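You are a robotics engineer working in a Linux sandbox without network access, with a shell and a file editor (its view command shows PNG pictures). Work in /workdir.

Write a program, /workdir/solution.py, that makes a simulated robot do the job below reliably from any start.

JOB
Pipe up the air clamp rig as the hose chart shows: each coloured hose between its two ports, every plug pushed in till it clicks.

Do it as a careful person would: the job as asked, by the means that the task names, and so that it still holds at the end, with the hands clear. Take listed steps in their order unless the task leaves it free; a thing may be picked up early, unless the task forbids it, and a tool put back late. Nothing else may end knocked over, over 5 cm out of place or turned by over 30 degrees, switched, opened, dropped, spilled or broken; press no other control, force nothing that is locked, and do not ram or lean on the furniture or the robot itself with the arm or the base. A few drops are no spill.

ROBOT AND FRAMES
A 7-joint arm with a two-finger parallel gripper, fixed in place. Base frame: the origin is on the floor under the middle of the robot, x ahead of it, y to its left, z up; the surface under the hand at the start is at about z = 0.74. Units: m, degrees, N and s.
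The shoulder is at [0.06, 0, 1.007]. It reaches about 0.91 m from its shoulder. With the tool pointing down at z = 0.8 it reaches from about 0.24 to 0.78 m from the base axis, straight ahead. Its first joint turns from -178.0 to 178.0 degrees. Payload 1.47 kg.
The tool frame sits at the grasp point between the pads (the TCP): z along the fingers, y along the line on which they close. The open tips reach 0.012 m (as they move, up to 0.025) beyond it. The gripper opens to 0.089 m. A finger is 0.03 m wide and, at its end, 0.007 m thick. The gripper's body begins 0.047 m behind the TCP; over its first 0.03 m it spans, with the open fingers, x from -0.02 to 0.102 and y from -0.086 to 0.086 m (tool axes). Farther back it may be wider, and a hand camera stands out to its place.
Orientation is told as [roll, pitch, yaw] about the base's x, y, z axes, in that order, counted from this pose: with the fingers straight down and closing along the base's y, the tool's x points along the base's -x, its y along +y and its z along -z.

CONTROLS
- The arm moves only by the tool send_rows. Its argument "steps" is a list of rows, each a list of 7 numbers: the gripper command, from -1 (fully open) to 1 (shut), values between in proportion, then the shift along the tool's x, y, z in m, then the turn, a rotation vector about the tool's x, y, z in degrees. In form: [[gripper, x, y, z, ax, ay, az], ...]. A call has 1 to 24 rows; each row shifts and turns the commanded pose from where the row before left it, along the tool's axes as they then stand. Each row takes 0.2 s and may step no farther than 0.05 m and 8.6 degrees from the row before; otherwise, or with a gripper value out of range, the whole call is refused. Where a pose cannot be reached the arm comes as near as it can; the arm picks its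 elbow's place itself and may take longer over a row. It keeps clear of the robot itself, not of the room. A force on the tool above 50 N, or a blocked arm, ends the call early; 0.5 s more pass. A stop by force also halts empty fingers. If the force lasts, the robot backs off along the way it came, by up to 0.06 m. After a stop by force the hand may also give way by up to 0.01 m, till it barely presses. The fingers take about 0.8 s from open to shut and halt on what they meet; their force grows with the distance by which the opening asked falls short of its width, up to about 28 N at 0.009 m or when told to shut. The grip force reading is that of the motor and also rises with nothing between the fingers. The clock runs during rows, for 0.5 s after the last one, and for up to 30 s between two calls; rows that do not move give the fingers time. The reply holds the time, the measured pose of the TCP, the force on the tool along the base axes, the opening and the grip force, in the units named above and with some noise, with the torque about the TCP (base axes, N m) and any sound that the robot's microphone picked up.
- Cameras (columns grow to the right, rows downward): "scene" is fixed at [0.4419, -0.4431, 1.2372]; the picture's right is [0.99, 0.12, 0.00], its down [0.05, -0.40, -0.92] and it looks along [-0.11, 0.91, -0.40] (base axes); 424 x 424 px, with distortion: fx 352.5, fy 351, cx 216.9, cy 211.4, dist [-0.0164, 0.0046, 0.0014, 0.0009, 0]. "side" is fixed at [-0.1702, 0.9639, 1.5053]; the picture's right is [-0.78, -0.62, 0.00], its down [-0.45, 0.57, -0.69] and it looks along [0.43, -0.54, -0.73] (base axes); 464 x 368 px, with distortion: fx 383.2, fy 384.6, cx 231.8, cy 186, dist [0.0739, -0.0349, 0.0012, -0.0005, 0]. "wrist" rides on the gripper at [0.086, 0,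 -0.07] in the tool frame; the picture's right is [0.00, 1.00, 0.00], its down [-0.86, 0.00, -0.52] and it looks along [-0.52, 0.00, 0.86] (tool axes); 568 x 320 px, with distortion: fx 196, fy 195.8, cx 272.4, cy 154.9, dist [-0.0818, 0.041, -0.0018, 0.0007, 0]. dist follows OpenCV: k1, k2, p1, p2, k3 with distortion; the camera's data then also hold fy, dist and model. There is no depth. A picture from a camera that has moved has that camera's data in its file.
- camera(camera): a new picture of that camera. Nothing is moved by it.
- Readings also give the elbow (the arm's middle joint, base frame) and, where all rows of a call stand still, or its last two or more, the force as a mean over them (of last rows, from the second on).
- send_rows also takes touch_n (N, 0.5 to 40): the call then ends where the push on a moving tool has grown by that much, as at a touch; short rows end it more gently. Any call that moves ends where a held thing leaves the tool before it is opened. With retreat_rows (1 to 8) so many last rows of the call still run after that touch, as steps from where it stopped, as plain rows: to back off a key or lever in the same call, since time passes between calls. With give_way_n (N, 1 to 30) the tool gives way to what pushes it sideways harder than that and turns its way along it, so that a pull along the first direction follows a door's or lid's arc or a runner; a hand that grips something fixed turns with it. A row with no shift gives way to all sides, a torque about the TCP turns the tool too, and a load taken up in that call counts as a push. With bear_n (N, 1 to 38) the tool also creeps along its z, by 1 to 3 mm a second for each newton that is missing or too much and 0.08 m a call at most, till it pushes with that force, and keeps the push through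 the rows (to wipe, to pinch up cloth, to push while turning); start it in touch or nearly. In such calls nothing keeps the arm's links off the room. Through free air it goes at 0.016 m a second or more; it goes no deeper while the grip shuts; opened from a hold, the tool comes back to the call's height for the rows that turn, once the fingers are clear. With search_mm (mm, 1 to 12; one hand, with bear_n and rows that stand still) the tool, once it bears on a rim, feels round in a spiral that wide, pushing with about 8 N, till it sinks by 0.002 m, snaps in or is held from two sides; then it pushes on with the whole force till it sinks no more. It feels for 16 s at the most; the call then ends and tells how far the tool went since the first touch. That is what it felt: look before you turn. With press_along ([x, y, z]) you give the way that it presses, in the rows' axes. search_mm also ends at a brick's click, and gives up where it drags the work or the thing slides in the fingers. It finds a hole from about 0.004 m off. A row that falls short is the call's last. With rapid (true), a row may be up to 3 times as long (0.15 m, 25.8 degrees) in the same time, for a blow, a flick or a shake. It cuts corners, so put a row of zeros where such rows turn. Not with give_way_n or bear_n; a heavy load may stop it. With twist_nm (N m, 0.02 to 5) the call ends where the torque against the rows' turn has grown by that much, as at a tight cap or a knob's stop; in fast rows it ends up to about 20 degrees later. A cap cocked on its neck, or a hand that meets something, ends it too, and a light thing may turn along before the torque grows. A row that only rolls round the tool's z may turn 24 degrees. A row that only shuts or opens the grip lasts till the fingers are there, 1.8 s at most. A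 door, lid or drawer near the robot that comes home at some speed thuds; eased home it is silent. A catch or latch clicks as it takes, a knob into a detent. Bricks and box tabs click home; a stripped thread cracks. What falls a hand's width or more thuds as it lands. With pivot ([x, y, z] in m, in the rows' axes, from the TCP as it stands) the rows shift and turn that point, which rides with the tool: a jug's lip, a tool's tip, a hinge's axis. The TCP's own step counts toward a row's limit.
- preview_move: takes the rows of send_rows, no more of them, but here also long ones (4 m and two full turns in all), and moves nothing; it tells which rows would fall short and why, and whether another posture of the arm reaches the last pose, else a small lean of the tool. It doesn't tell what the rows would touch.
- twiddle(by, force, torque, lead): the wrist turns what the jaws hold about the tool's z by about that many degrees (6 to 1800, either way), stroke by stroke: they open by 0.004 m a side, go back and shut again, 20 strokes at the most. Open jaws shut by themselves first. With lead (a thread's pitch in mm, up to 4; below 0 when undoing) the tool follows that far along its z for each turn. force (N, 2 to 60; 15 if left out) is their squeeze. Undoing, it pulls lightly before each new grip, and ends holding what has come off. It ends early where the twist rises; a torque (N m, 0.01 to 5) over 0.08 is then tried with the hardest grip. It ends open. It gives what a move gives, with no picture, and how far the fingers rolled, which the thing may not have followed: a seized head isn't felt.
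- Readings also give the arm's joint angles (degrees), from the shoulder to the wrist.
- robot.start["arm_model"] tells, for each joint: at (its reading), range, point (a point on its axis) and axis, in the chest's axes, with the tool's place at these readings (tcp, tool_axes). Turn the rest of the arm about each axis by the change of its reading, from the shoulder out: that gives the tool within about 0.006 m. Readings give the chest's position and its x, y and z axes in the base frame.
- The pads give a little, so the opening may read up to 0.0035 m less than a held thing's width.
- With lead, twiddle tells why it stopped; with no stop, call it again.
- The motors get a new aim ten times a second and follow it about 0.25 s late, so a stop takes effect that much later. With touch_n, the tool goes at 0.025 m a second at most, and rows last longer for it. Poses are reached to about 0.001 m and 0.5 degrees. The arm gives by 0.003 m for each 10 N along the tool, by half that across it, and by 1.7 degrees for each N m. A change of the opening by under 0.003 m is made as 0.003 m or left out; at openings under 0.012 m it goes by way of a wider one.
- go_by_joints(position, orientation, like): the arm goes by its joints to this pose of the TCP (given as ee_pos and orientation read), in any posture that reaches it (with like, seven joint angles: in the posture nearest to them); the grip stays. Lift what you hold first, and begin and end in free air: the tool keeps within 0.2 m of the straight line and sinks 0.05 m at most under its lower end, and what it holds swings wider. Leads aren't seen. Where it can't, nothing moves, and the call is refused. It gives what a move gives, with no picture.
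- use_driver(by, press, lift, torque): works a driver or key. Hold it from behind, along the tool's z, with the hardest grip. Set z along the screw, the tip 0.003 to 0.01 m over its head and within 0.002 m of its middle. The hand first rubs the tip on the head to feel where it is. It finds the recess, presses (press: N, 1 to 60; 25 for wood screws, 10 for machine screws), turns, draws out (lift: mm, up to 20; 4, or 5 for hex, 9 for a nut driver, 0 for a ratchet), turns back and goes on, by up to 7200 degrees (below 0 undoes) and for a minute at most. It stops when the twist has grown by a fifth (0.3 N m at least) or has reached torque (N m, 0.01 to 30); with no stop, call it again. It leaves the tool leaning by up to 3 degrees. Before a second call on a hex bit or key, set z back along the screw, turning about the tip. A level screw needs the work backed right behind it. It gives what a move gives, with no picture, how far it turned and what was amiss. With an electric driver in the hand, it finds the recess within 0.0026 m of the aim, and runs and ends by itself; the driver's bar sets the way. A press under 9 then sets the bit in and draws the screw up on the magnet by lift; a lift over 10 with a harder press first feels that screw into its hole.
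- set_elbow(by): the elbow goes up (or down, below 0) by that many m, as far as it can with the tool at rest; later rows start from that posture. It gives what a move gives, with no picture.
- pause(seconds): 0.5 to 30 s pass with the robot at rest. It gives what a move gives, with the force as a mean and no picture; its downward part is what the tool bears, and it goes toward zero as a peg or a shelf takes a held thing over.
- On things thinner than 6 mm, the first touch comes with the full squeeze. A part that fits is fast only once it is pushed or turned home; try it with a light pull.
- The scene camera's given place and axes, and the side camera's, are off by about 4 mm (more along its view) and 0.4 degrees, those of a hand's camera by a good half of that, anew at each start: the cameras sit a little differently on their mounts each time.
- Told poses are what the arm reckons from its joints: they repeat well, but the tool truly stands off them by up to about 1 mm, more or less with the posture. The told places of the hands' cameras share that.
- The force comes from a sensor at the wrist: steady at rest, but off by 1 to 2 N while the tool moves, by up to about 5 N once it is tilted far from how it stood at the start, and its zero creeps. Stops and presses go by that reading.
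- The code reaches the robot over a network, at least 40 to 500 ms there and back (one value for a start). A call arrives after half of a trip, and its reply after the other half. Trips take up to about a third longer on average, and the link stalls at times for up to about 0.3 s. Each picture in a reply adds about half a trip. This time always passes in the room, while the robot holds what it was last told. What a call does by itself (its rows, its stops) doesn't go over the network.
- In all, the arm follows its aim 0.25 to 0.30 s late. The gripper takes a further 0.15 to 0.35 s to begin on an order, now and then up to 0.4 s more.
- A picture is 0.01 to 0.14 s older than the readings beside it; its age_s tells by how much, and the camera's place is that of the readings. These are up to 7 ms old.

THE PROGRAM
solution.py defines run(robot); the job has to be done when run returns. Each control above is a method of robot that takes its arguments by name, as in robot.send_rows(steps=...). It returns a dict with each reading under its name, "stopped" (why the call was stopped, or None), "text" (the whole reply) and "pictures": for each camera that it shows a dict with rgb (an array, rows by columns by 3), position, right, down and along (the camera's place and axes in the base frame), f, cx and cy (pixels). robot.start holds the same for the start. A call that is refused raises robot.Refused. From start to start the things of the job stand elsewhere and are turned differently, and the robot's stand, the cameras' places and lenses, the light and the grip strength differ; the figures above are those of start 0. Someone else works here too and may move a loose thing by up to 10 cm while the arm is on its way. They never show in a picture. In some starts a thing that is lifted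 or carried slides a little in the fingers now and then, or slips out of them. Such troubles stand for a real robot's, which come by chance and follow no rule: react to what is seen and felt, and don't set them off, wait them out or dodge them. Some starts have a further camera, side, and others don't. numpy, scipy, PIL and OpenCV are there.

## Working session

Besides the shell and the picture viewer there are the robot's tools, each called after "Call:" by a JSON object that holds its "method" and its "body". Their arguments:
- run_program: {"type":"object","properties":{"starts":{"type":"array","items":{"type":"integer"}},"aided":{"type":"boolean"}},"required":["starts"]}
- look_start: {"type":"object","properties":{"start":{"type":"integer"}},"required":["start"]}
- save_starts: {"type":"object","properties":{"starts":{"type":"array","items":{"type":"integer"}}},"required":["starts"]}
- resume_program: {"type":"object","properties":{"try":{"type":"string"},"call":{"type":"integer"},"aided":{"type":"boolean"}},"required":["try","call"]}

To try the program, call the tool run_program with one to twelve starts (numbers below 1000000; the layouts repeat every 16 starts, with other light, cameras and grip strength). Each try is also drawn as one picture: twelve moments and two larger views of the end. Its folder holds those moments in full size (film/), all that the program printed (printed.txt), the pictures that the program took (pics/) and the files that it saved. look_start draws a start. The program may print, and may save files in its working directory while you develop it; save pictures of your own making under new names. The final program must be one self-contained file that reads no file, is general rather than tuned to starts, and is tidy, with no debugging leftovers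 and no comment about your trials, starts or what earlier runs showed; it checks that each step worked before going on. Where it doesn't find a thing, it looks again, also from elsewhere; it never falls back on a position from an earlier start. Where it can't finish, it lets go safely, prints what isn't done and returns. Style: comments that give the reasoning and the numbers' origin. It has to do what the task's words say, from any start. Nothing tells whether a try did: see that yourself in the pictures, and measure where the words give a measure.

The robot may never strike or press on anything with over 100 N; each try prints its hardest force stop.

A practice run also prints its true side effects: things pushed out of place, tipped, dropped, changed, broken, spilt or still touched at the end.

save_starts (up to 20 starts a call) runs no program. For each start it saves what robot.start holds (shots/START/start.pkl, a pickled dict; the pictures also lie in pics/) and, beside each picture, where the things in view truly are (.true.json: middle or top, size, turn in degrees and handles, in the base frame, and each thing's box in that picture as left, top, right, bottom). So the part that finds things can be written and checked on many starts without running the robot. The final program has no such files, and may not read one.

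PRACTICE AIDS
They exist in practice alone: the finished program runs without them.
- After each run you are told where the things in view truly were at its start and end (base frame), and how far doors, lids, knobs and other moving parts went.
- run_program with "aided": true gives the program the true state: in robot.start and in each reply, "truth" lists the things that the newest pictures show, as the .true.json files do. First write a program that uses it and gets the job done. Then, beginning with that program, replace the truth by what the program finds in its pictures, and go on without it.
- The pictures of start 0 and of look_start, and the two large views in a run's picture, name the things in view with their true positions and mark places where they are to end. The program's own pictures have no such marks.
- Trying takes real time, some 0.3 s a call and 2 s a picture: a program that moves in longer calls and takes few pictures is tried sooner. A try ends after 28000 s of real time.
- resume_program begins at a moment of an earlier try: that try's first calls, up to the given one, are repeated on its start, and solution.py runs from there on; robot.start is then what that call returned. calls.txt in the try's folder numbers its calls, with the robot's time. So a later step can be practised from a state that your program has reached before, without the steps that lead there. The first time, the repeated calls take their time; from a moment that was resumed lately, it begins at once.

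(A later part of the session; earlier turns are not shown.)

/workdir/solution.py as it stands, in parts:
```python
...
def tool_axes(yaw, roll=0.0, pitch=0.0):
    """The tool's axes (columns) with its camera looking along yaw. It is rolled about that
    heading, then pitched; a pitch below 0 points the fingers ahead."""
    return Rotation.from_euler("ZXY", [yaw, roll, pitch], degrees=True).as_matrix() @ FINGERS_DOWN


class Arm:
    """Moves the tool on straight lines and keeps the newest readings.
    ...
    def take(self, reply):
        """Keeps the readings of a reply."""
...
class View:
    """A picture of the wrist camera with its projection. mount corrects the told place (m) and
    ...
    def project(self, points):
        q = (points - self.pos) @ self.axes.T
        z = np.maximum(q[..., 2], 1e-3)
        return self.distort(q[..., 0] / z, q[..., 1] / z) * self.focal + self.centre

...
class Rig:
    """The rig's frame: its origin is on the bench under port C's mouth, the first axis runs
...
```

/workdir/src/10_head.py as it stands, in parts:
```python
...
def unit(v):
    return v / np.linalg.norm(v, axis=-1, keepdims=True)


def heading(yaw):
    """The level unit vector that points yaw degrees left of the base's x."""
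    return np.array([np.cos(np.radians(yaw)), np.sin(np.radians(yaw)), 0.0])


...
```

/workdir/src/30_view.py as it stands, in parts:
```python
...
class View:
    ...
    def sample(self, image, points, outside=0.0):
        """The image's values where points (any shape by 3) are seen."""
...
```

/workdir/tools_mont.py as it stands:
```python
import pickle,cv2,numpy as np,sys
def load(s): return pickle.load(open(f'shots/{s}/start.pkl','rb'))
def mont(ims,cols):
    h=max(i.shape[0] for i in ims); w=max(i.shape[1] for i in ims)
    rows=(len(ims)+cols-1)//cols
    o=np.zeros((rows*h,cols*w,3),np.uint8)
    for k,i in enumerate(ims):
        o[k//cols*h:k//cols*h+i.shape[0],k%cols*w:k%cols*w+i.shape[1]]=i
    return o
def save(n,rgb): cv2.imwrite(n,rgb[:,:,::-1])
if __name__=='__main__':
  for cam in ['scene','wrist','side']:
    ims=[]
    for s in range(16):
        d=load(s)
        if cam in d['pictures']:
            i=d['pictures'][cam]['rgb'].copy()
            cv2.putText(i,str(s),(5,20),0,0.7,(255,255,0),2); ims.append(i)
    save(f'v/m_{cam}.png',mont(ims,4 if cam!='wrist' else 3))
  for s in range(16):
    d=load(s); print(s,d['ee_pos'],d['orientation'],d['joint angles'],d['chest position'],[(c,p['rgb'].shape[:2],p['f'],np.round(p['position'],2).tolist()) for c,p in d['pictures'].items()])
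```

Call:
{"method": "run_program", "body": {"starts": [1,2,4,6,7,9,10,14]}}

```text
start 1: the program ran to its end; ended at 48 s after 42 calls; force stops 0; side effects: none; picture: runs/006_start1/film.png
truly, at the start (base frame, m): blue air hose middle [0.098, 0.618, 0.744]; blue hose plug middle [0.168, 0.724, 0.747], turned -55.0 degrees; blue hose plug middle [0.221, 0.649, 0.747], turned -55.0 degrees; red air hose middle [0.251, 0.294, 0.745]; red hose plug middle [0.228, 0.42, 0.747], turned -10.0 degrees; red hose plug middle [0.321, 0.4, 0.748], turned -12.0 degrees; yellow air hose middle [0.333, 0.407, 0.744]; yellow hose plug middle [0.363, 0.531, 0.747], turned -35.0 degrees; yellow hose plug middle [0.439, 0.478, 0.747], turned -35.0 degrees; green air hose middle [0.427, 0.323, 0.744]; green hose plug middle [0.519, 0.412, 0.747], turned -67.0 degrees; green hose plug middle [0.554, 0.327, 0.747], turned -67.0 degrees; black air hose middle [0.404, 0.137, 0.744]; black hose plug middle [0.509, 0.208, 0.747], turned -77.0 degrees; black hose plug middle [0.53, 0.119, 0.747], turned -77.0 degrees
truly, at the end (base frame, m): blue air hose middle [0.098, 0.618, 0.744]; blue hose plug middle [0.168, 0.724, 0.747], turned -55.0 degrees; blue hose plug middle [0.221, 0.649, 0.747], turned -55.0 degrees; red air hose middle [0.251, 0.294, 0.745]; red hose plug middle [0.228, 0.42, 0.747], turned -10.0 degrees; red hose plug middle [0.321, 0.4, 0.748], turned -12.0 degrees; yellow air hose middle [0.333, 0.407, 0.744]; yellow hose plug middle [0.363, 0.531, 0.747], turned -35.0 degrees; yellow hose plug middle [0.439, 0.478, 0.747], turned -35.0 degrees; green air hose middle [0.427, 0.323, 0.744]; green hose plug middle [0.519, 0.412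, 0.747], turned -67.0 degrees; green hose plug middle [0.554, 0.327, 0.747], turned -67.0 degrees; black air hose middle [0.404, 0.137, 0.744]; black hose plug middle [0.509, 0.208, 0.747], turned -77.0 degrees; black hose plug middle [0.53, 0.119, 0.747], turned -77.0 degrees; hose chart middle [0.578, 0.651, 0.873], turned -51.0 degrees
coarse [0.45106561 0.50362918 0.74      ] 45.234010430330585
fine [0.4492 0.5051 0.7389] 44.98 [ 1.2 -2.1 -0.1  1.7 -0.1 -4.4] 41 0.10172755401580956

start 2: the program ran to its end; ended at 56 s after 42 calls; force stops 0; side effects: none; picture: runs/006_start2/film.png
truly, at the start (base frame, m): blue air hose middle [0.143, 0.638, 0.744]; blue hose plug middle [0.117, 0.762, 0.747], turned -9.0 degrees; blue hose plug middle [0.207, 0.747, 0.747], turned -9.0 degrees; red air hose middle [0.233, 0.533, 0.744]; red hose plug middle [0.267, 0.655, 0.747], turned -37.0 degrees; red hose plug middle [0.341, 0.599, 0.747], turned -37.0 degrees; yellow air hose middle [0.439, 0.287, 0.746]; yellow hose plug middle [0.467, 0.407, 0.747], turned -35.0 degrees; yellow hose plug middle [0.539, 0.366, 0.747], turned -32.0 degrees; green air hose middle [0.391, 0.228, 0.744]; green hose plug middle [0.465, 0.328, 0.747], turned -59.0 degrees; green hose plug middle [0.517, 0.255, 0.747], turned -57.0 degrees; black air hose middle [0.492, 0.176, 0.746]; black hose plug middle [0.513, 0.301, 0.748], turned -32.0 degrees; black hose plug middle [0.609, 0.241, 0.747], turned -43.0 degrees
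truly, at the end (base frame, m): blue air hose middle [0.143, 0.638, 0.744]; blue hose plug middle [0.117, 0.762, 0.747], turned -9.0 degrees; blue hose plug middle [0.207, 0.747, 0.747], turned -9.0 degrees; red air hose middle [0.233, 0.533, 0.744]; red hose plug middle [0.267, 0.655, 0.747], turned -37.0 degrees; red hose plug middle [0.341, 0.599, 0.747], turned -37.0 degrees; yellow air hose middle [0.439, 0.287, 0.746]; yellow hose plug middle [0.467, 0.407, 0.747], turned -35.0 degrees; yellow hose plug middle [0.539, 0.366, 0.747], turned -32.0 degrees; green air hose middle [0.391, 0.228, 0.744]; green hose plug middle [0.465, 0.328, 0.747], turned -59.0 degrees; green hose plug middle [0.517, 0.255, 0.747], turned -57.0 degrees; black air hose middle [0.492, 0.176, 0.746]; black hose plug middle [0.513, 0.301, 0.748], turned -32.0 degrees; black hose plug middle [0.609, 0.241, 0.747], turned -43.0 degrees; hose chart middle [0.558, 0.677, 0.873], turned -47.0 degrees
coarse [0.45260115 0.5075535  0.74      ] 45.15363284661182
fine [0.4486 0.5062 0.7401] 45.06 [ 1.6 -1.  -0.7 -2.1 -0.5  1.7] 39 0.09354498416418265

start 4: the program ran to its end; ended at 53 s after 42 calls; force stops 0; side effects: none; picture: runs/006_start4/film.png
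truly, at the start (base frame, m): blue air hose middle [0.252, 0.534, 0.744]; blue hose plug middle [0.23, 0.659, 0.747], turned -11.0 degrees; blue hose plug middle [0.32, 0.641, 0.747], turned -11.0 degrees; red air hose middle [0.183, 0.384, 0.744]; red hose plug middle [0.222, 0.504, 0.748], turned -39.0 degrees; red hose plug middle [0.294, 0.447, 0.747], turned -39.0 degrees; yellow air hose middle [0.394, 0.283, 0.744]; yellow hose plug middle [0.441, 0.402, 0.747], turned -42.0 degrees; yellow hose plug middle [0.508, 0.339, 0.747], turned -43.0 degrees; green air hose middle [0.37, 0.32, 0.746]; green hose plug middle [0.406, 0.441, 0.747], turned -38.0 degrees; green hose plug middle [0.479, 0.386, 0.747], turned -39.0 degrees; black air hose middle [0.569, 0.121, 0.744]; black hose plug middle [0.546, 0.245, 0.747], turned -11.0 degrees; black hose plug middle [0.636, 0.229, 0.747], turned -11.0 degrees
truly, at the end (base frame, m): blue air hose middle [0.252, 0.534, 0.744]; blue hose plug middle [0.23, 0.659, 0.747], turned -11.0 degrees; blue hose plug middle [0.32, 0.641, 0.747], turned -11.0 degrees; red air hose middle [0.183, 0.384, 0.744]; red hose plug middle [0.222, 0.504, 0.748], turned -39.0 degrees; red hose plug middle [0.294, 0.447, 0.747], turned -39.0 degrees; yellow air hose middle [0.394, 0.283, 0.744]; yellow hose plug middle [0.441, 0.402, 0.747], turned -42.0 degrees; yellow hose plug middle [0.508, 0.339, 0.747], turned -43.0 degrees; green air hose middle [0.37, 0.32, 0.746]; green hose plug middle [0.406, 0.441, 0.747], turned -38.0 degrees; green hose plug middle [0.479, 0.386, 0.747], turned -39.0 degrees; black air hose middle [0.569, 0.121, 0.744]; black hose plug middle [0.546, 0.245, 0.747], turned -11.0 degrees; black hose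 plug middle [0.636, 0.229, 0.747], turned -11.0 degrees; hose chart middle [0.565, 0.673, 0.873], turned -48.0 degrees
coarse [0.44546233 0.50691398 0.74      ] 45.0404183970775
fine [0.4497 0.5057 0.7404] 44.92 [ 0.3  0.2  0.3  4.5  8.3 -2. ] 39 0.11678297483442178

start 6: the program ran to its end; ended at 59 s after 44 calls; force stops 0; side effects: none; picture: runs/006_start6/film.png
truly, at the start (base frame, m): blue air hose middle [0.097, 0.667, 0.744]; blue hose plug middle [0.165, 0.774, 0.747], turned -54.0 degrees; blue hose plug middle [0.22, 0.7, 0.747], turned -54.0 degrees; red air hose middle [0.237, 0.338, 0.744]; red hose plug middle [0.282, 0.455, 0.747], turned -42.0 degrees; red hose plug middle [0.351, 0.396, 0.748], turned -43.0 degrees; yellow air hose middle [0.374, 0.364, 0.744]; yellow hose plug middle [0.355, 0.49, 0.747], turned -13.0 degrees; yellow hose plug middle [0.445, 0.469, 0.747], turned -13.0 degrees; green air hose middle [0.409, 0.284, 0.746]; green hose plug middle [0.479, 0.384, 0.748], turned -56.0 degrees; green hose plug middle [0.529, 0.325, 0.747], turned -51.0 degrees; black air hose middle [0.494, 0.066, 0.744]; black hose plug middle [0.493, 0.192, 0.747], turned -21.0 degrees; black hose plug middle [0.579, 0.16, 0.747], turned -21.0 degrees
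truly, at the end (base frame, m): blue air hose middle [0.097, 0.667, 0.744]; blue hose plug middle [0.165, 0.774, 0.747], turned -54.0 degrees; blue hose plug middle [0.22, 0.7, 0.747], turned -54.0 degrees; red air hose middle [0.237, 0.338, 0.744]; red hose plug middle [0.282, 0.455, 0.747], turned -42.0 degrees; red hose plug middle [0.351, 0.396, 0.748], turned -43.0 degrees; yellow air hose middle [0.374, 0.364, 0.744]; yellow hose plug middle [0.355, 0.49, 0.747], turned -13.0 degrees; yellow hose plug middle [0.445, 0.469, 0.747], turned -13.0 degrees; green air hose middle [0.409, 0.284, 0.746]; green hose plug middle [0.479, 0.384, 0.748], turned -56.0 degrees; green hose plug middle [0.529, 0.325, 0.747], turned -51.0 degrees; black air hose middle [0.494, 0.066, 0.744]; black hose plug middle [0.493, 0.192, 0.747], turned -21.0 degrees; black hose plug middle [0.579, 0.16, 0.747], turned -21.0 degrees
coarse [0.45396596 0.50222275 0.74      ] 44.76553497398576
fine [0.4493 0.505  0.7397] 44.93 [ 0.8  0.1  2.6 -0.2 -3.1  2.7] 42 0.09333043179698564

start 7: the program ran to its end; ended at 55 s after 42 calls; force stops 0; side effects: none; picture: runs/006_start7/film.png
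truly, at the start (base frame, m): blue air hose middle [0.073, 0.422, 0.743]; blue hose plug middle [0.114, 0.542, 0.747], turned -40.0 degrees; blue hose plug middle [0.184, 0.483, 0.747], turned -40.0 degrees; red air hose middle [0.155, 0.609, 0.744]; red hose plug middle [0.244, 0.683, 0.747], turned -72.0 degrees; red hose plug middle [0.272, 0.595, 0.747], turned -72.0 degrees; yellow air hose middle [0.241, 0.409, 0.744]; yellow hose plug middle [0.347, 0.479, 0.747], turned -78.0 degrees; yellow hose plug middle [0.366, 0.389, 0.747], turned -78.0 degrees; green air hose middle [0.392, 0.282, 0.744]; green hose plug middle [0.465, 0.393, 0.747], turned -53.0 degrees; green hose plug middle [0.516, 0.303, 0.747], turned -56.0 degrees; black air hose middle [0.378, 0.203, 0.746]; black hose plug middle [0.471, 0.292, 0.748], turned -66.0 degrees; black hose plug middle [0.504, 0.203, 0.747], turned -68.0 degrees
truly, at the end (base frame, m): blue air hose middle [0.073, 0.422, 0.743]; blue hose plug middle [0.114, 0.542, 0.747], turned -40.0 degrees; blue hose plug middle [0.184, 0.483, 0.747], turned -40.0 degrees; red air hose middle [0.155, 0.609, 0.744]; red hose plug middle [0.244, 0.683, 0.747], turned -72.0 degrees; red hose plug middle [0.272, 0.595, 0.747], turned -72.0 degrees; yellow air hose middle [0.241, 0.409, 0.744]; yellow hose plug middle [0.347, 0.479, 0.747], turned -78.0 degrees; yellow hose plug middle [0.366, 0.389, 0.747], turned -78.0 degrees; green air hose middle [0.392, 0.282, 0.744]; green hose plug middle [0.465, 0.393, 0.747], turned -53.0 degrees; green hose plug middle [0.516, 0.303, 0.747], turned -56.0 degrees; black air hose middle [0.378, 0.203, 0.746]; black hose plug middle [0.471, 0.292, 0.748], turned -66.0 degrees;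 black hose plug middle [0.504, 0.203, 0.747], turned -68.0 degrees
coarse [0.45033901 0.50292967 0.74      ] 44.97303111291728
fine [0.4497 0.5054 0.7402] 45.0 [ 1.7  0.3 -1.7  2.5  0.9 -2.3] 42 0.11035262674498368

start 9: the program ran to its end; ended at 47 s after 46 calls; force stops 0; side effects: none; picture: runs/006_start9/film.png
truly, at the start (base frame, m): blue air hose middle [0.054, 0.499, 0.744]; blue hose plug middle [0.076, 0.624, 0.747], turned -31.0 degrees; blue hose plug middle [0.155, 0.577, 0.747], turned -31.0 degrees; red air hose middle [0.201, 0.345, 0.744]; red hose plug middle [0.261, 0.457, 0.747], turned -49.0 degrees; red hose plug middle [0.321, 0.387, 0.747], turned -49.0 degrees; yellow air hose middle [0.438, 0.31, 0.746]; yellow hose plug middle [0.49, 0.427, 0.747], turned -46.0 degrees; yellow hose plug middle [0.562, 0.353, 0.747], turned -50.0 degrees; green air hose middle [0.416, 0.305, 0.744]; green hose plug middle [0.424, 0.428, 0.747], turned -27.0 degrees; green hose plug middle [0.511, 0.396, 0.747], turned -29.0 degrees; black air hose middle [0.677, 0.188, 0.744]; black hose plug middle [0.702, 0.313, 0.747], turned -33.0 degrees; black hose plug middle [0.779, 0.263, 0.747], turned -33.0 degrees
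truly, at the end (base frame, m): blue air hose middle [0.054, 0.499, 0.744]; blue hose plug middle [0.076, 0.624, 0.747], turned -31.0 degrees; blue hose plug middle [0.155, 0.577, 0.747], turned -31.0 degrees; red air hose middle [0.201, 0.345, 0.744]; red hose plug middle [0.261, 0.457, 0.747], turned -49.0 degrees; red hose plug middle [0.321, 0.387, 0.747], turned -49.0 degrees; yellow air hose middle [0.438, 0.31, 0.746]; yellow hose plug middle [0.49, 0.427, 0.747], turned -46.0 degrees; yellow hose plug middle [0.562, 0.353, 0.747], turned -50.0 degrees; green air hose middle [0.416, 0.305, 0.744]; green hose plug middle [0.424, 0.428, 0.747], turned -27.0 degrees; green hose plug middle [0.511, 0.396, 0.747], turned -29.0 degrees; black air hose middle [0.677, 0.188, 0.744]; black hose plug middle [0.702, 0.313, 0.747], turned -33.0 degrees; black hose plug middle [0.779, 0.263, 0.747], turned -33.0 degrees; hose chart middle [0.627, 0.594, 0.873], turned -44.0 degrees
coarse [0.45215782 0.50853401 0.74      ] 44.5376868695712
fine [0.4493 0.5053 0.7409] 45.02 [-0.3 -1.   1.1  0.4 -0.3  0.6] 45 0.09042752056664938

start 10: the program ran to its end; ended at 53 s after 42 calls; force stops 0; side effects: none; picture: runs/006_start10/film.png
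truly, at the start (base frame, m): blue air hose middle [0.043, 0.548, 0.744]; blue hose plug middle [0.059, 0.674, 0.747], turned -29.0 degrees; blue hose plug middle [0.14, 0.63, 0.747], turned -29.0 degrees; red air hose middle [0.168, 0.452, 0.744]; red hose plug middle [0.257, 0.542, 0.747], turned -66.0 degrees; red hose plug middle [0.294, 0.458, 0.747], turned -66.0 degrees; yellow air hose middle [0.288, 0.363, 0.744]; yellow hose plug middle [0.394, 0.432, 0.747], turned -78.0 degrees; yellow hose plug middle [0.413, 0.342, 0.747], turned -78.0 degrees; green air hose middle [0.544, 0.23, 0.744]; green hose plug middle [0.581, 0.351, 0.747], turned -38.0 degrees; green hose plug middle [0.653, 0.294, 0.747], turned -38.0 degrees; black air hose middle [0.433, 0.161, 0.745]; black hose plug middle [0.545, 0.226, 0.748], turned -79.0 degrees; black hose plug middle [0.556, 0.131, 0.747], turned -82.0 degrees
truly, at the end (base frame, m): blue air hose middle [0.043, 0.548, 0.744]; blue hose plug middle [0.059, 0.674, 0.747], turned -29.0 degrees; blue hose plug middle [0.14, 0.63, 0.747], turned -29.0 degrees; red air hose middle [0.168, 0.452, 0.744]; red hose plug middle [0.257, 0.542, 0.747], turned -66.0 degrees; red hose plug middle [0.294, 0.458, 0.747], turned -66.0 degrees; yellow air hose middle [0.288, 0.363, 0.744]; yellow hose plug middle [0.394, 0.432, 0.747], turned -78.0 degrees; yellow hose plug middle [0.413, 0.342, 0.747], turned -78.0 degrees; green air hose middle [0.544, 0.23, 0.744]; green hose plug middle [0.581, 0.351, 0.747], turned -38.0 degrees; green hose plug middle [0.653, 0.294, 0.747], turned -38.0 degrees; black air hose middle [0.433, 0.161, 0.745]; black hose plug middle [0.545, 0.226, 0.748], turned -79.0 degrees; black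 hose plug middle [0.556, 0.131, 0.747], turned -82.0 degrees; hose chart middle [0.542, 0.702, 0.873], turned -53.0 degrees
coarse [0.44383028 0.50197703 0.74      ] 45.01615307035006
fine [0.4491 0.5058 0.7387] 45.01 [-1.   1.3 -0.5  3.5 -0.2  2.2] 39 0.08746548829461176

start 14: the program ran to its end; ended at 66 s after 46 calls; force stops 0; side effects: none; picture: runs/006_start14/film.png
truly, at the start (base frame, m): blue air hose middle [-0.013, 0.59, 0.744]; blue hose plug middle [0.089, 0.665, 0.747], turned -75.0 degrees; blue hose plug middle [0.113, 0.576, 0.747], turned -75.0 degrees; red air hose middle [0.169, 0.528, 0.744]; red hose plug middle [0.204, 0.65, 0.747], turned -37.0 degrees; red hose plug middle [0.277, 0.594, 0.747], turned -37.0 degrees; yellow air hose middle [0.269, 0.358, 0.744]; yellow hose plug middle [0.305, 0.479, 0.747], turned -38.0 degrees; yellow hose plug middle [0.378, 0.423, 0.747], turned -38.0 degrees; green air hose middle [0.444, 0.303, 0.744]; green hose plug middle [0.467, 0.428, 0.747], turned -32.0 degrees; green hose plug middle [0.545, 0.38, 0.747], turned -32.0 degrees; black air hose middle [0.641, 0.091, 0.744]; black hose plug middle [0.641, 0.218, 0.747], turned -21.0 degrees; black hose plug middle [0.726, 0.185, 0.747], turned -21.0 degrees
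truly, at the end (base frame, m): blue air hose middle [-0.013, 0.59, 0.744]; blue hose plug middle [0.089, 0.665, 0.747], turned -75.0 degrees; blue hose plug middle [0.113, 0.576, 0.747], turned -75.0 degrees; red air hose middle [0.169, 0.528, 0.744]; red hose plug middle [0.204, 0.65, 0.747], turned -37.0 degrees; red hose plug middle [0.277, 0.594, 0.747], turned -37.0 degrees; yellow air hose middle [0.269, 0.358, 0.744]; yellow hose plug middle [0.305, 0.479, 0.747], turned -38.0 degrees; yellow hose plug middle [0.378, 0.423, 0.747], turned -38.0 degrees; green air hose middle [0.444, 0.303, 0.744]; green hose plug middle [0.467, 0.428, 0.747], turned -32.0 degrees; green hose plug middle [0.545, 0.38, 0.747], turned -32.0 degrees; black air hose middle [0.641, 0.091, 0.744]; black hose plug middle [0.641, 0.218, 0.747], turned -21.0 degrees; black hose plug middle [0.726, 0.185, 0.747], turned -21.0 degrees; hose chart middle [0.691, 0.605, 0.873], turned -42.0 degrees
coarse [0.44998047 0.50624866 0.74      ] 44.71743549487229
fine [0.45   0.5048 0.7396] 44.86 [-2.3  0.5 -0.5  0.3 -0.2 -1.7] 41 0.09646242463560384
```

```bash
cd /workdir; ls runs; tail -n 3 runs/*/printed.txt | grep -E "coarse|fine|Error|REFUSED"; ls runs/006_start1
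```

```text
002_start0
003_start0
004_start0
005_start0
006_start1
006_start10
006_start14
006_start2
006_start4
006_start6
006_start7
006_start9
coarse [0.45106561 0.50362918 0.74      ] 45.234010430330585
fine [0.4492 0.5051 0.7389] 44.98 [ 1.2 -2.1 -0.1  1.7 -0.1 -4.4] 41 0.10172755401580956
coarse [0.44383028 0.50197703 0.74      ] 45.01615307035006
fine [0.4491 0.5058 0.7387] 45.01 [-1.   1.3 -0.5  3.5 -0.2  2.2] 39 0.08746548829461176
coarse [0.44998047 0.50624866 0.74      ] 44.71743549487229
fine [0.45   0.5048 0.7396] 44.86 [-2.3  0.5 -0.5  0.3 -0.2 -1.7] 41 0.09646242463560384
coarse [0.45260115 0.5075535  0.74      ] 45.15363284661182
fine [0.4486 0.5062 0.7401] 45.06 [ 1.6 -1.  -0.7 -2.1 -0.5  1.7] 39 0.09354498416418265
coarse [0.44546233 0.50691398 0.74      ] 45.0404183970775
fine [0.4497 0.5057 0.7404] 44.92 [ 0.3  0.2  0.3  4.5  8.3 -2. ] 39 0.11678297483442178
coarse [0.45396596 0.50222275 0.74      ] 44.76553497398576
fine [0.4493 0.505  0.7397] 44.93 [ 0.8  0.1  2.6 -0.2 -3.1  2.7] 42 0.09333043179698564
coarse [0.45033901 0.50292967 0.74      ] 44.97303111291728
fine [0.4497 0.5054 0.7402] 45.0 [ 1.7  0.3 -1.7  2.5  0.9 -2.3] 42 0.11035262674498368
coarse [0.45215782 0.50853401 0.74      ] 44.5376868695712
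fine [0.4493 0.5053 0.7409] 45.02 [-0.3 -1.   1.1  0.4 -0.3  0.6] 45 0.09042752056664938
calls.txt
film
film.png
log.pkl
pics
printed.txt
solution.py
```

```bash
cd /workdir; cat > replay.py <<'E'
import pickle,glob,cv2,numpy as np,json
def read_log(run):
    log=pickle.load(open(f'{run}/log.pkl','rb'))
    fs=sorted(glob.glob(f'{run}/pics/*.png'),key=lambda f:int(f.split('/')[-1].split('_')[0]))
    later=[f for f in fs if not f.split('/')[-1].startswith('000_')]
    rd=lambda f:np.ascontiguousarray(cv2.imread(f)[:,:,::-1])
    for name,k,r in log:
        for c,p in r.get('pictures',{}).items():
            if name=='start':
                g=[f for f in fs if f.endswith(f'000_{c}.png')]
                if g: p['rgb']=rd(g[0])
            else:
                f=later.pop(0); assert c in f,(f,c); p['rgb']=rd(f); p['file']=f
    return log
class Diverged(BaseException): pass
class Replay:
    class Refused(Exception): pass
    def __init__(s,run,tol=2e-3):
        s.log=read_log(run); s.start=s.log[0][2]; s.i=0; s.tol=tol
    def __getattr__(s,name):
        def call(**k):
            s.i+=1
            if s.i>=len(s.log): raise Diverged('end of log')
            n,kk,r=s.log[s.i]
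            if n!=name: raise Diverged(f'call {s.i}: {name} vs {n}')
            if 'refused' in r: raise s.Refused(r['refused'])
            return r
        return call
def views(S,run,mount=None):
    """all wrist views of a try as (call index, View)"""
    R=Replay(run); arm=S.Arm(R); out=[]
    for i,(n,k,r) in enumerate(R.log[1:],1):
        if 'ee_pos' in r: arm.take(r)
        if 'wrist' in r.get('pictures',{}): out.append((i,S.View(r['pictures']['wrist'],arm,np.zeros(6) if mount is None else mount)))
    return out
def calib(run):
    l=[x for x in open(f'{run}/printed.txt') if x.startswith('fine')][0]
    v=[float(x) for x in l[4:].replace('[',' ').replace(']',' ').split()]
    return v[:4],np.array(v[4:10])/1e3
E
python3 - <<'E'
import solution as S
from replay import *
from tools_mont import *
ims=[]
for s,idx in [(2,(-11,-10,-8,-6,-5,-3)),(9,(-11,-10,-8,-6,-5,-3)),(6,(-11,-7,-3))]:
    V=views(S,f'runs/006_start{s}')
    ims+=[V[i][1].rgb for i in idx]
save('v/a.png',mont(ims,3))
E
```

```text
(no output)
```

View /workdir/v/a.png

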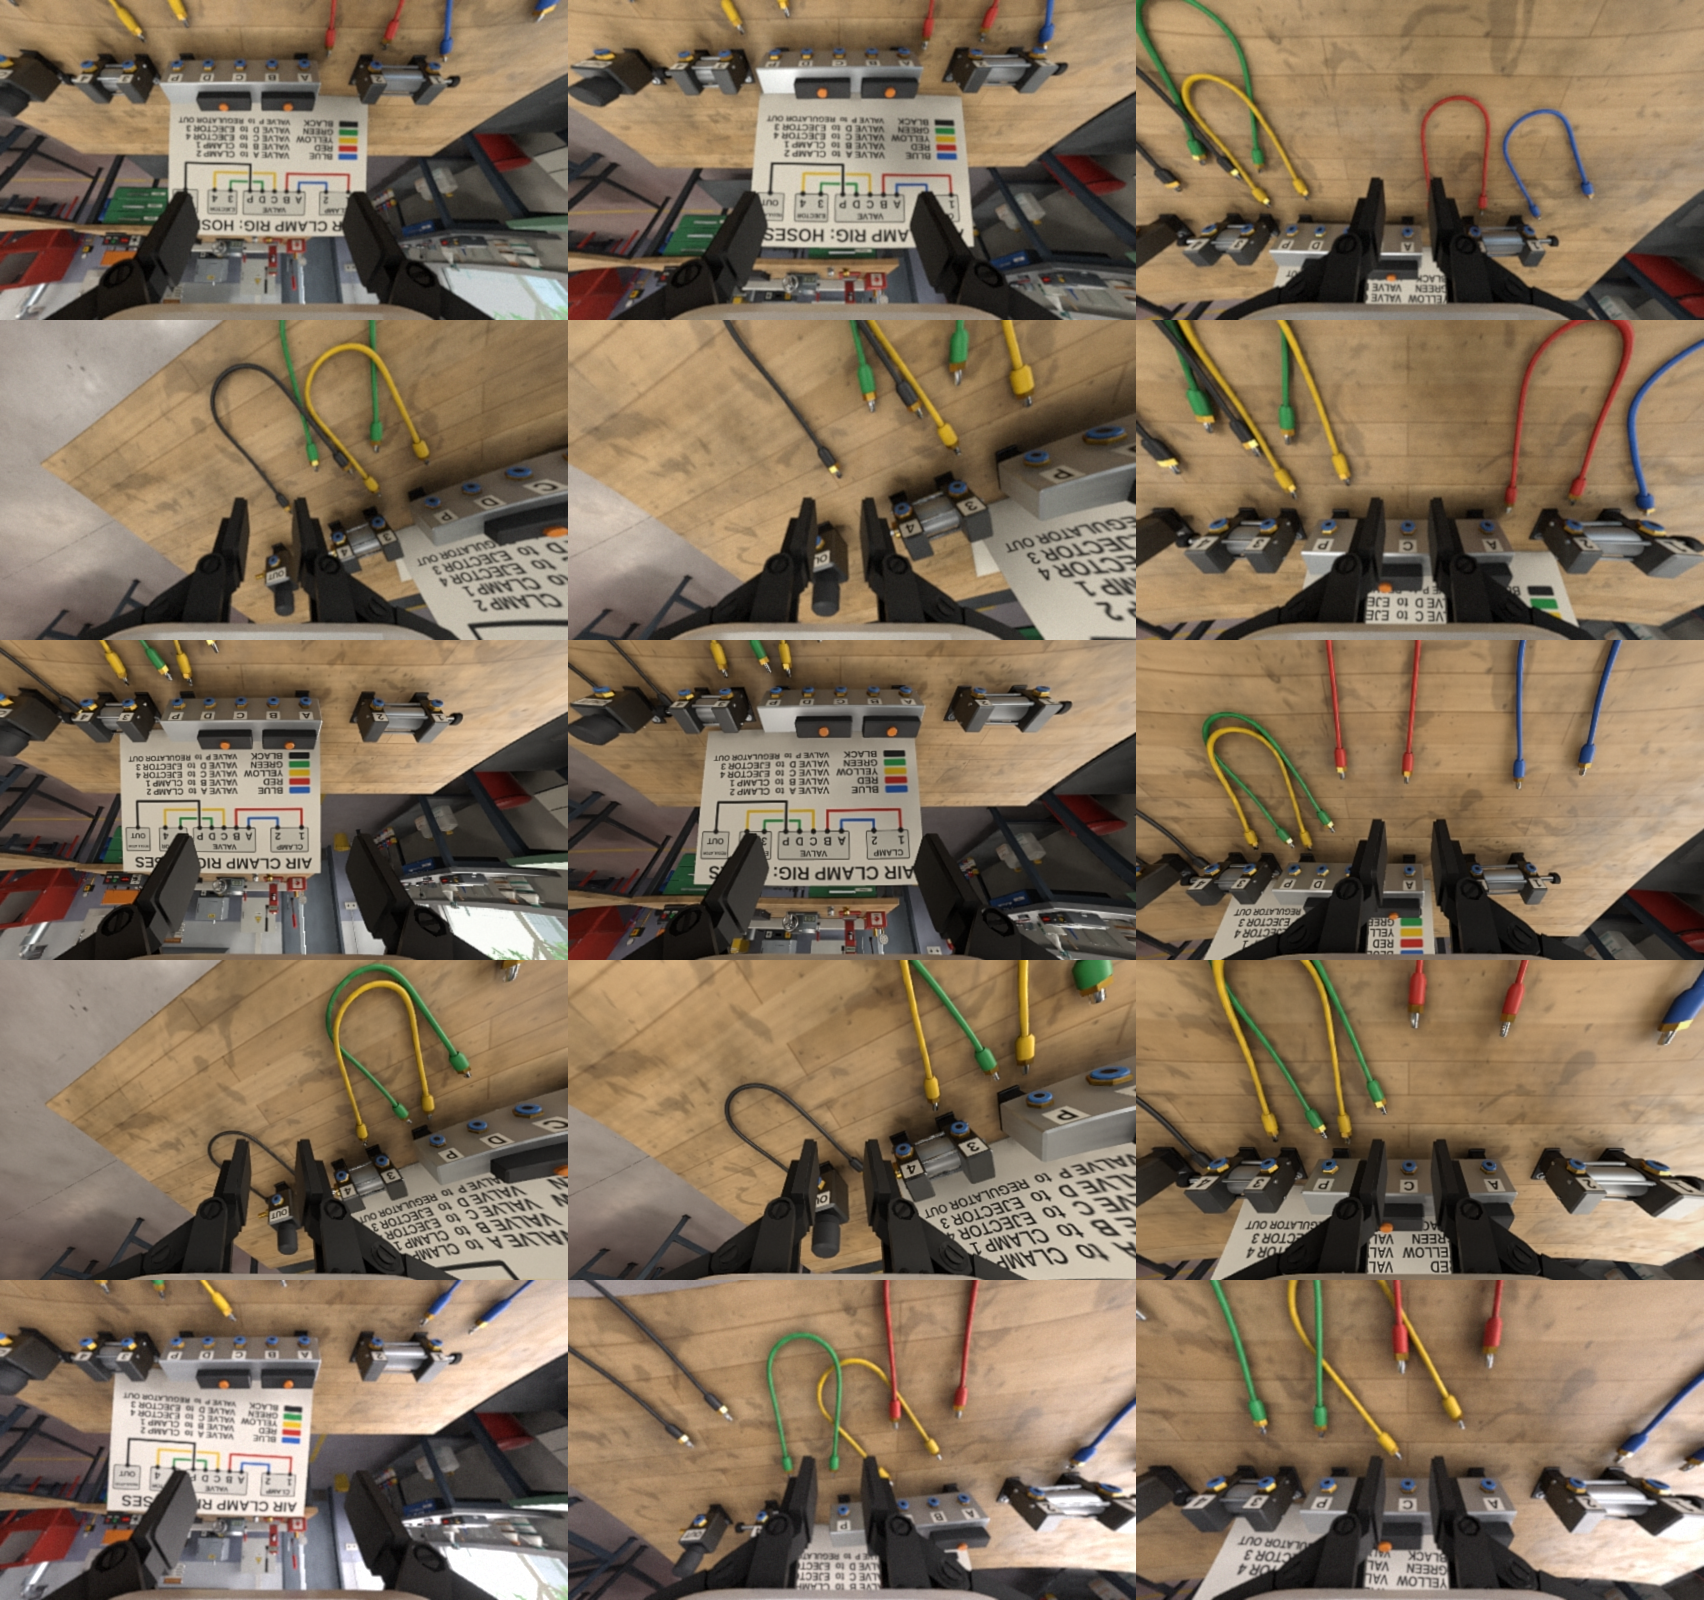

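```bash
cd /workdir; cat > t2.py <<'E'
import solution as S
from replay import *
from tools_mont import *
import itertools
run='runs/006_start1'
r,m=calib(run); rig=S.Rig(*r); V=views(S,run,m)
B=[(-.125,.125,.010,.060,.020,.078),(-.103,-.008,.018,.052,.078,.096),(.008-.005,.098,.018,.052,.078,.096),
(-.322,-.298,.010,.056,.020,.076),(-.227,-.203,.010,.056,.02,.076),(-.298,-.227,.012,.054,.025,.065),(-.368,-.32,.024,.044,.035,.055),
(.168,.192,.010,.056,.02,.076),(.233,.257,.010,.056,.02,.076),(.192,.233,.012,.054,.025,.065),(.257,.303,.024,.044,.035,.055),
(.343,.387,.010,.056,.02,.085),(.349,.381,.017,.049,.085,.125),(.387,.42,.027,.039,.04,.052)]
for u in (-.31,-.215,-.1,.1,.18,.245,.365): B.append((u-.012,u+.012,.004,.06,0,.02))
def draw(im,v,b,k,T=None,col=(0,255,255)):
    c=np.array(list(itertools.product(b[0:2],b[2:4],b[4:6])))
    P=rig.origin+c@rig.axes if T is None else v.tool_pos+c@v.tool_axes.T
    for i,j in itertools.combinations(range(8),2):
        if bin(i^j).count('1')==1:
            t=np.linspace(0,1,6)[:,None]; q=(v.project(P[i]+t*(P[j]-P[i]))+.5)*k-.5
            cv2.polylines(im,[np.round(q*16).astype(np.int32)],False,col,1,cv2.LINE_AA,4)
if __name__=='__main__':
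  ims=[]
  for i in (1,3,5,7,-10):
    v=V[i][1]; k=3.3; im=cv2.resize((255*(v.rgb/255.)**.7).astype(np.uint8),None,fx=k,fy=k,interpolation=cv2.INTER_CUBIC)
    for b in B: draw(im,v,b,k)
    y=140 if i!=5 and i!=-10 else 100 if i==5 else 10
    ims.append(im[int(y*k):int((y+(165 if i>0 else 110))*k)])
  save('v/a.png',np.vstack(ims[:2]+ims[3:]))
E
python3 t2.py
```

```text
(no output)
```

View /workdir/v/a.png

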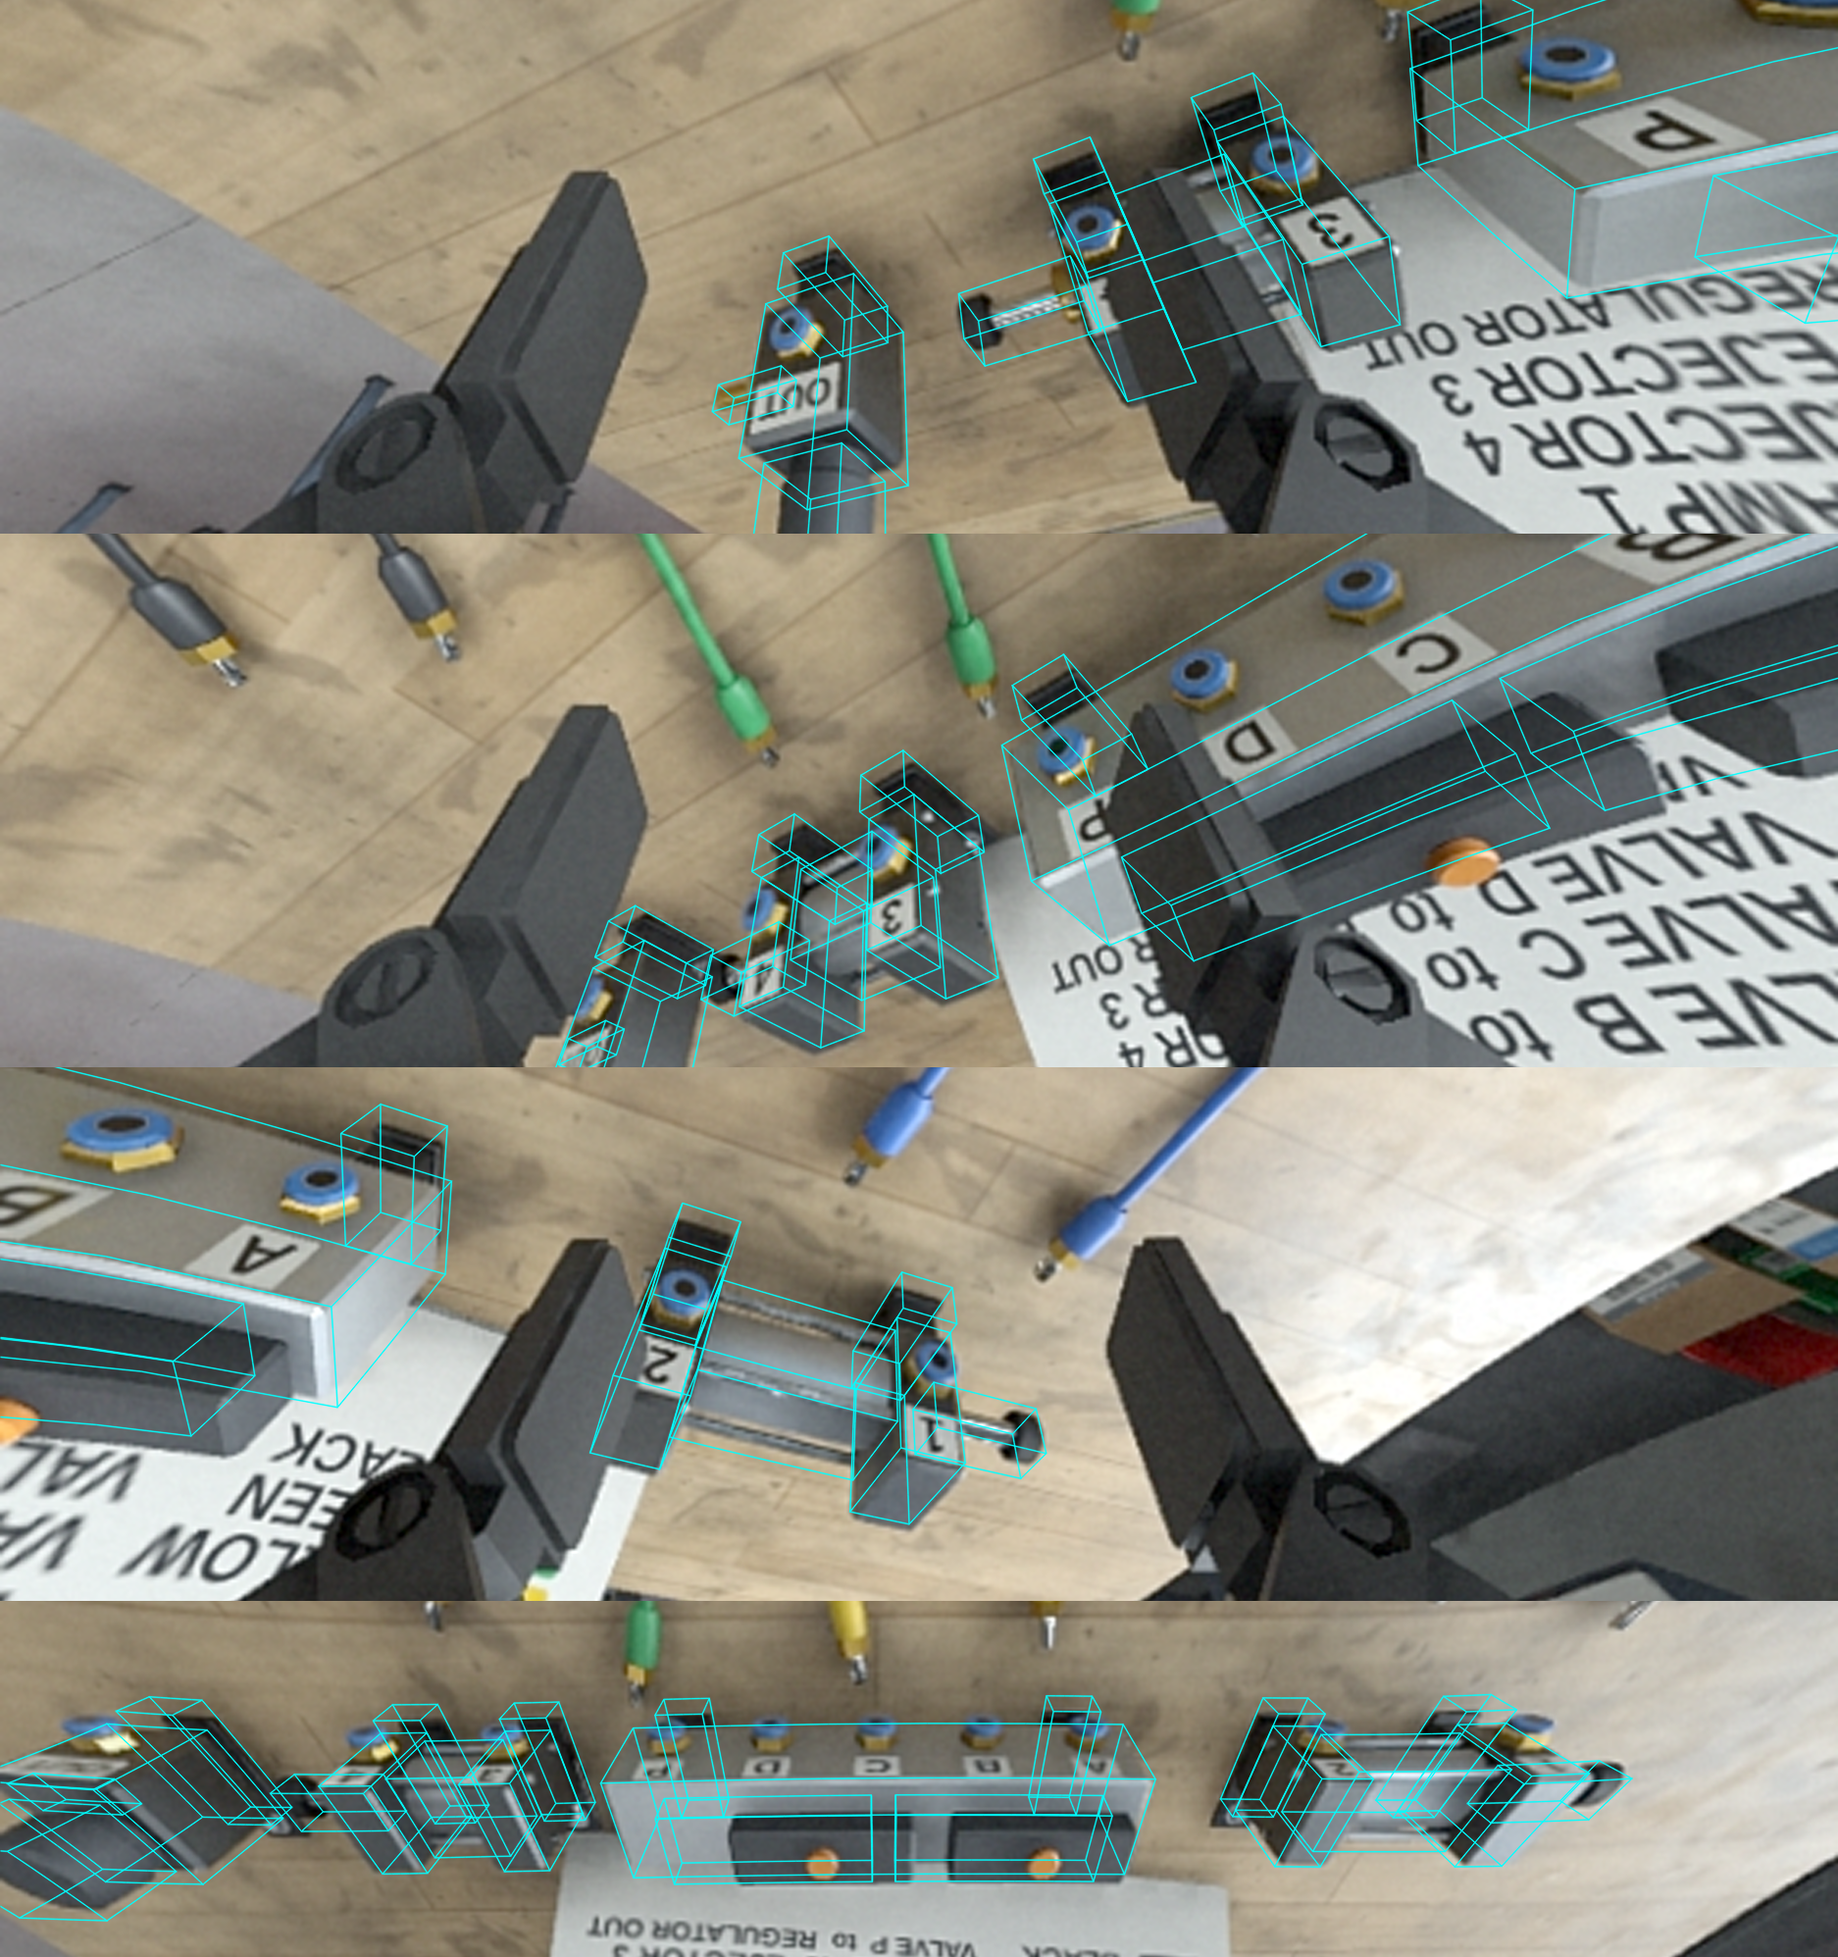

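```bash
cd /workdir; cat > t3.py <<'E'
from t2 import *
def tip(g): 
    return 0.025-0.0550*(np.sqrt(1-(0.0/0.055)**2))*0-0.013*(g/0.0887)**2
def G(g):
    t=tip(g); h=g/2; out=[]
    for s in (1,-1):
        for (x,y0,y1,z0,z1) in [(.016,h,h+.007,t-.022,t),(.016,h,h+.0095,t-.040,t-.022),(.008,h,h+.019,t-.040,t-.018),(.016,h+.003,h+.030,t-.072,t-.040)]:
            out.append((-x,x,*sorted((s*y0,s*y1)),z0,z1))
    return out
ims=[]
for i in (1,-8):
    v=V[i][1]; k=4.5; im=cv2.resize((255*(v.rgb/255.)**.5).astype(np.uint8),None,fx=k,fy=k,interpolation=cv2.INTER_CUBIC)
    for b in G(v.gap)[:4]: draw(im,v,b,k,1)
    ims.append(im[int(160*k):,int(70*k):int(480*k)])
# plug ortho views
import json
T=[t for t in json.load(open('shots/1/pics/000_side.true.json'))['things'] if 'plug' in t['name']]
row=[]
for t in T:
    c=np.array(t['centre'])+[0,0,.0005]; d=S.heading(t['yaw']+90); l=np.cross(S.UP,d)
    best=max(V,key=lambda w:(S.unit(w[1].pos-c)[2]/np.linalg.norm(w[1].pos-c)**.3)*(0<w[1].project(c-.03*d)[1]<175)*(20<w[1].project(c)[0]<550))[1]
    g=np.arange(-170,130)*.0002; h=np.arange(-90,91)*.0002
    o=best.sample(best.rgb,c-g[::-1,None,None]*-d+h[None,:,None]*l).copy()
    for mm in (-23,0,23): cv2.line(o,(0,129-mm*5),(30,129-mm*5),(255,255,255),1)
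    for mm in (-7.5,7.5): cv2.line(o,(int(90+mm*5),280),(int(90+mm*5),200),(255,255,255),1)
    row.append(o)
row=np.hstack(row); ims.append(np.pad(row,((0,0),(0,ims[0].shape[1]-row.shape[1]),(0,0))))
save('v/a.png',np.vstack(ims))
E
python3 t3.py
```

```text
(no output)
```

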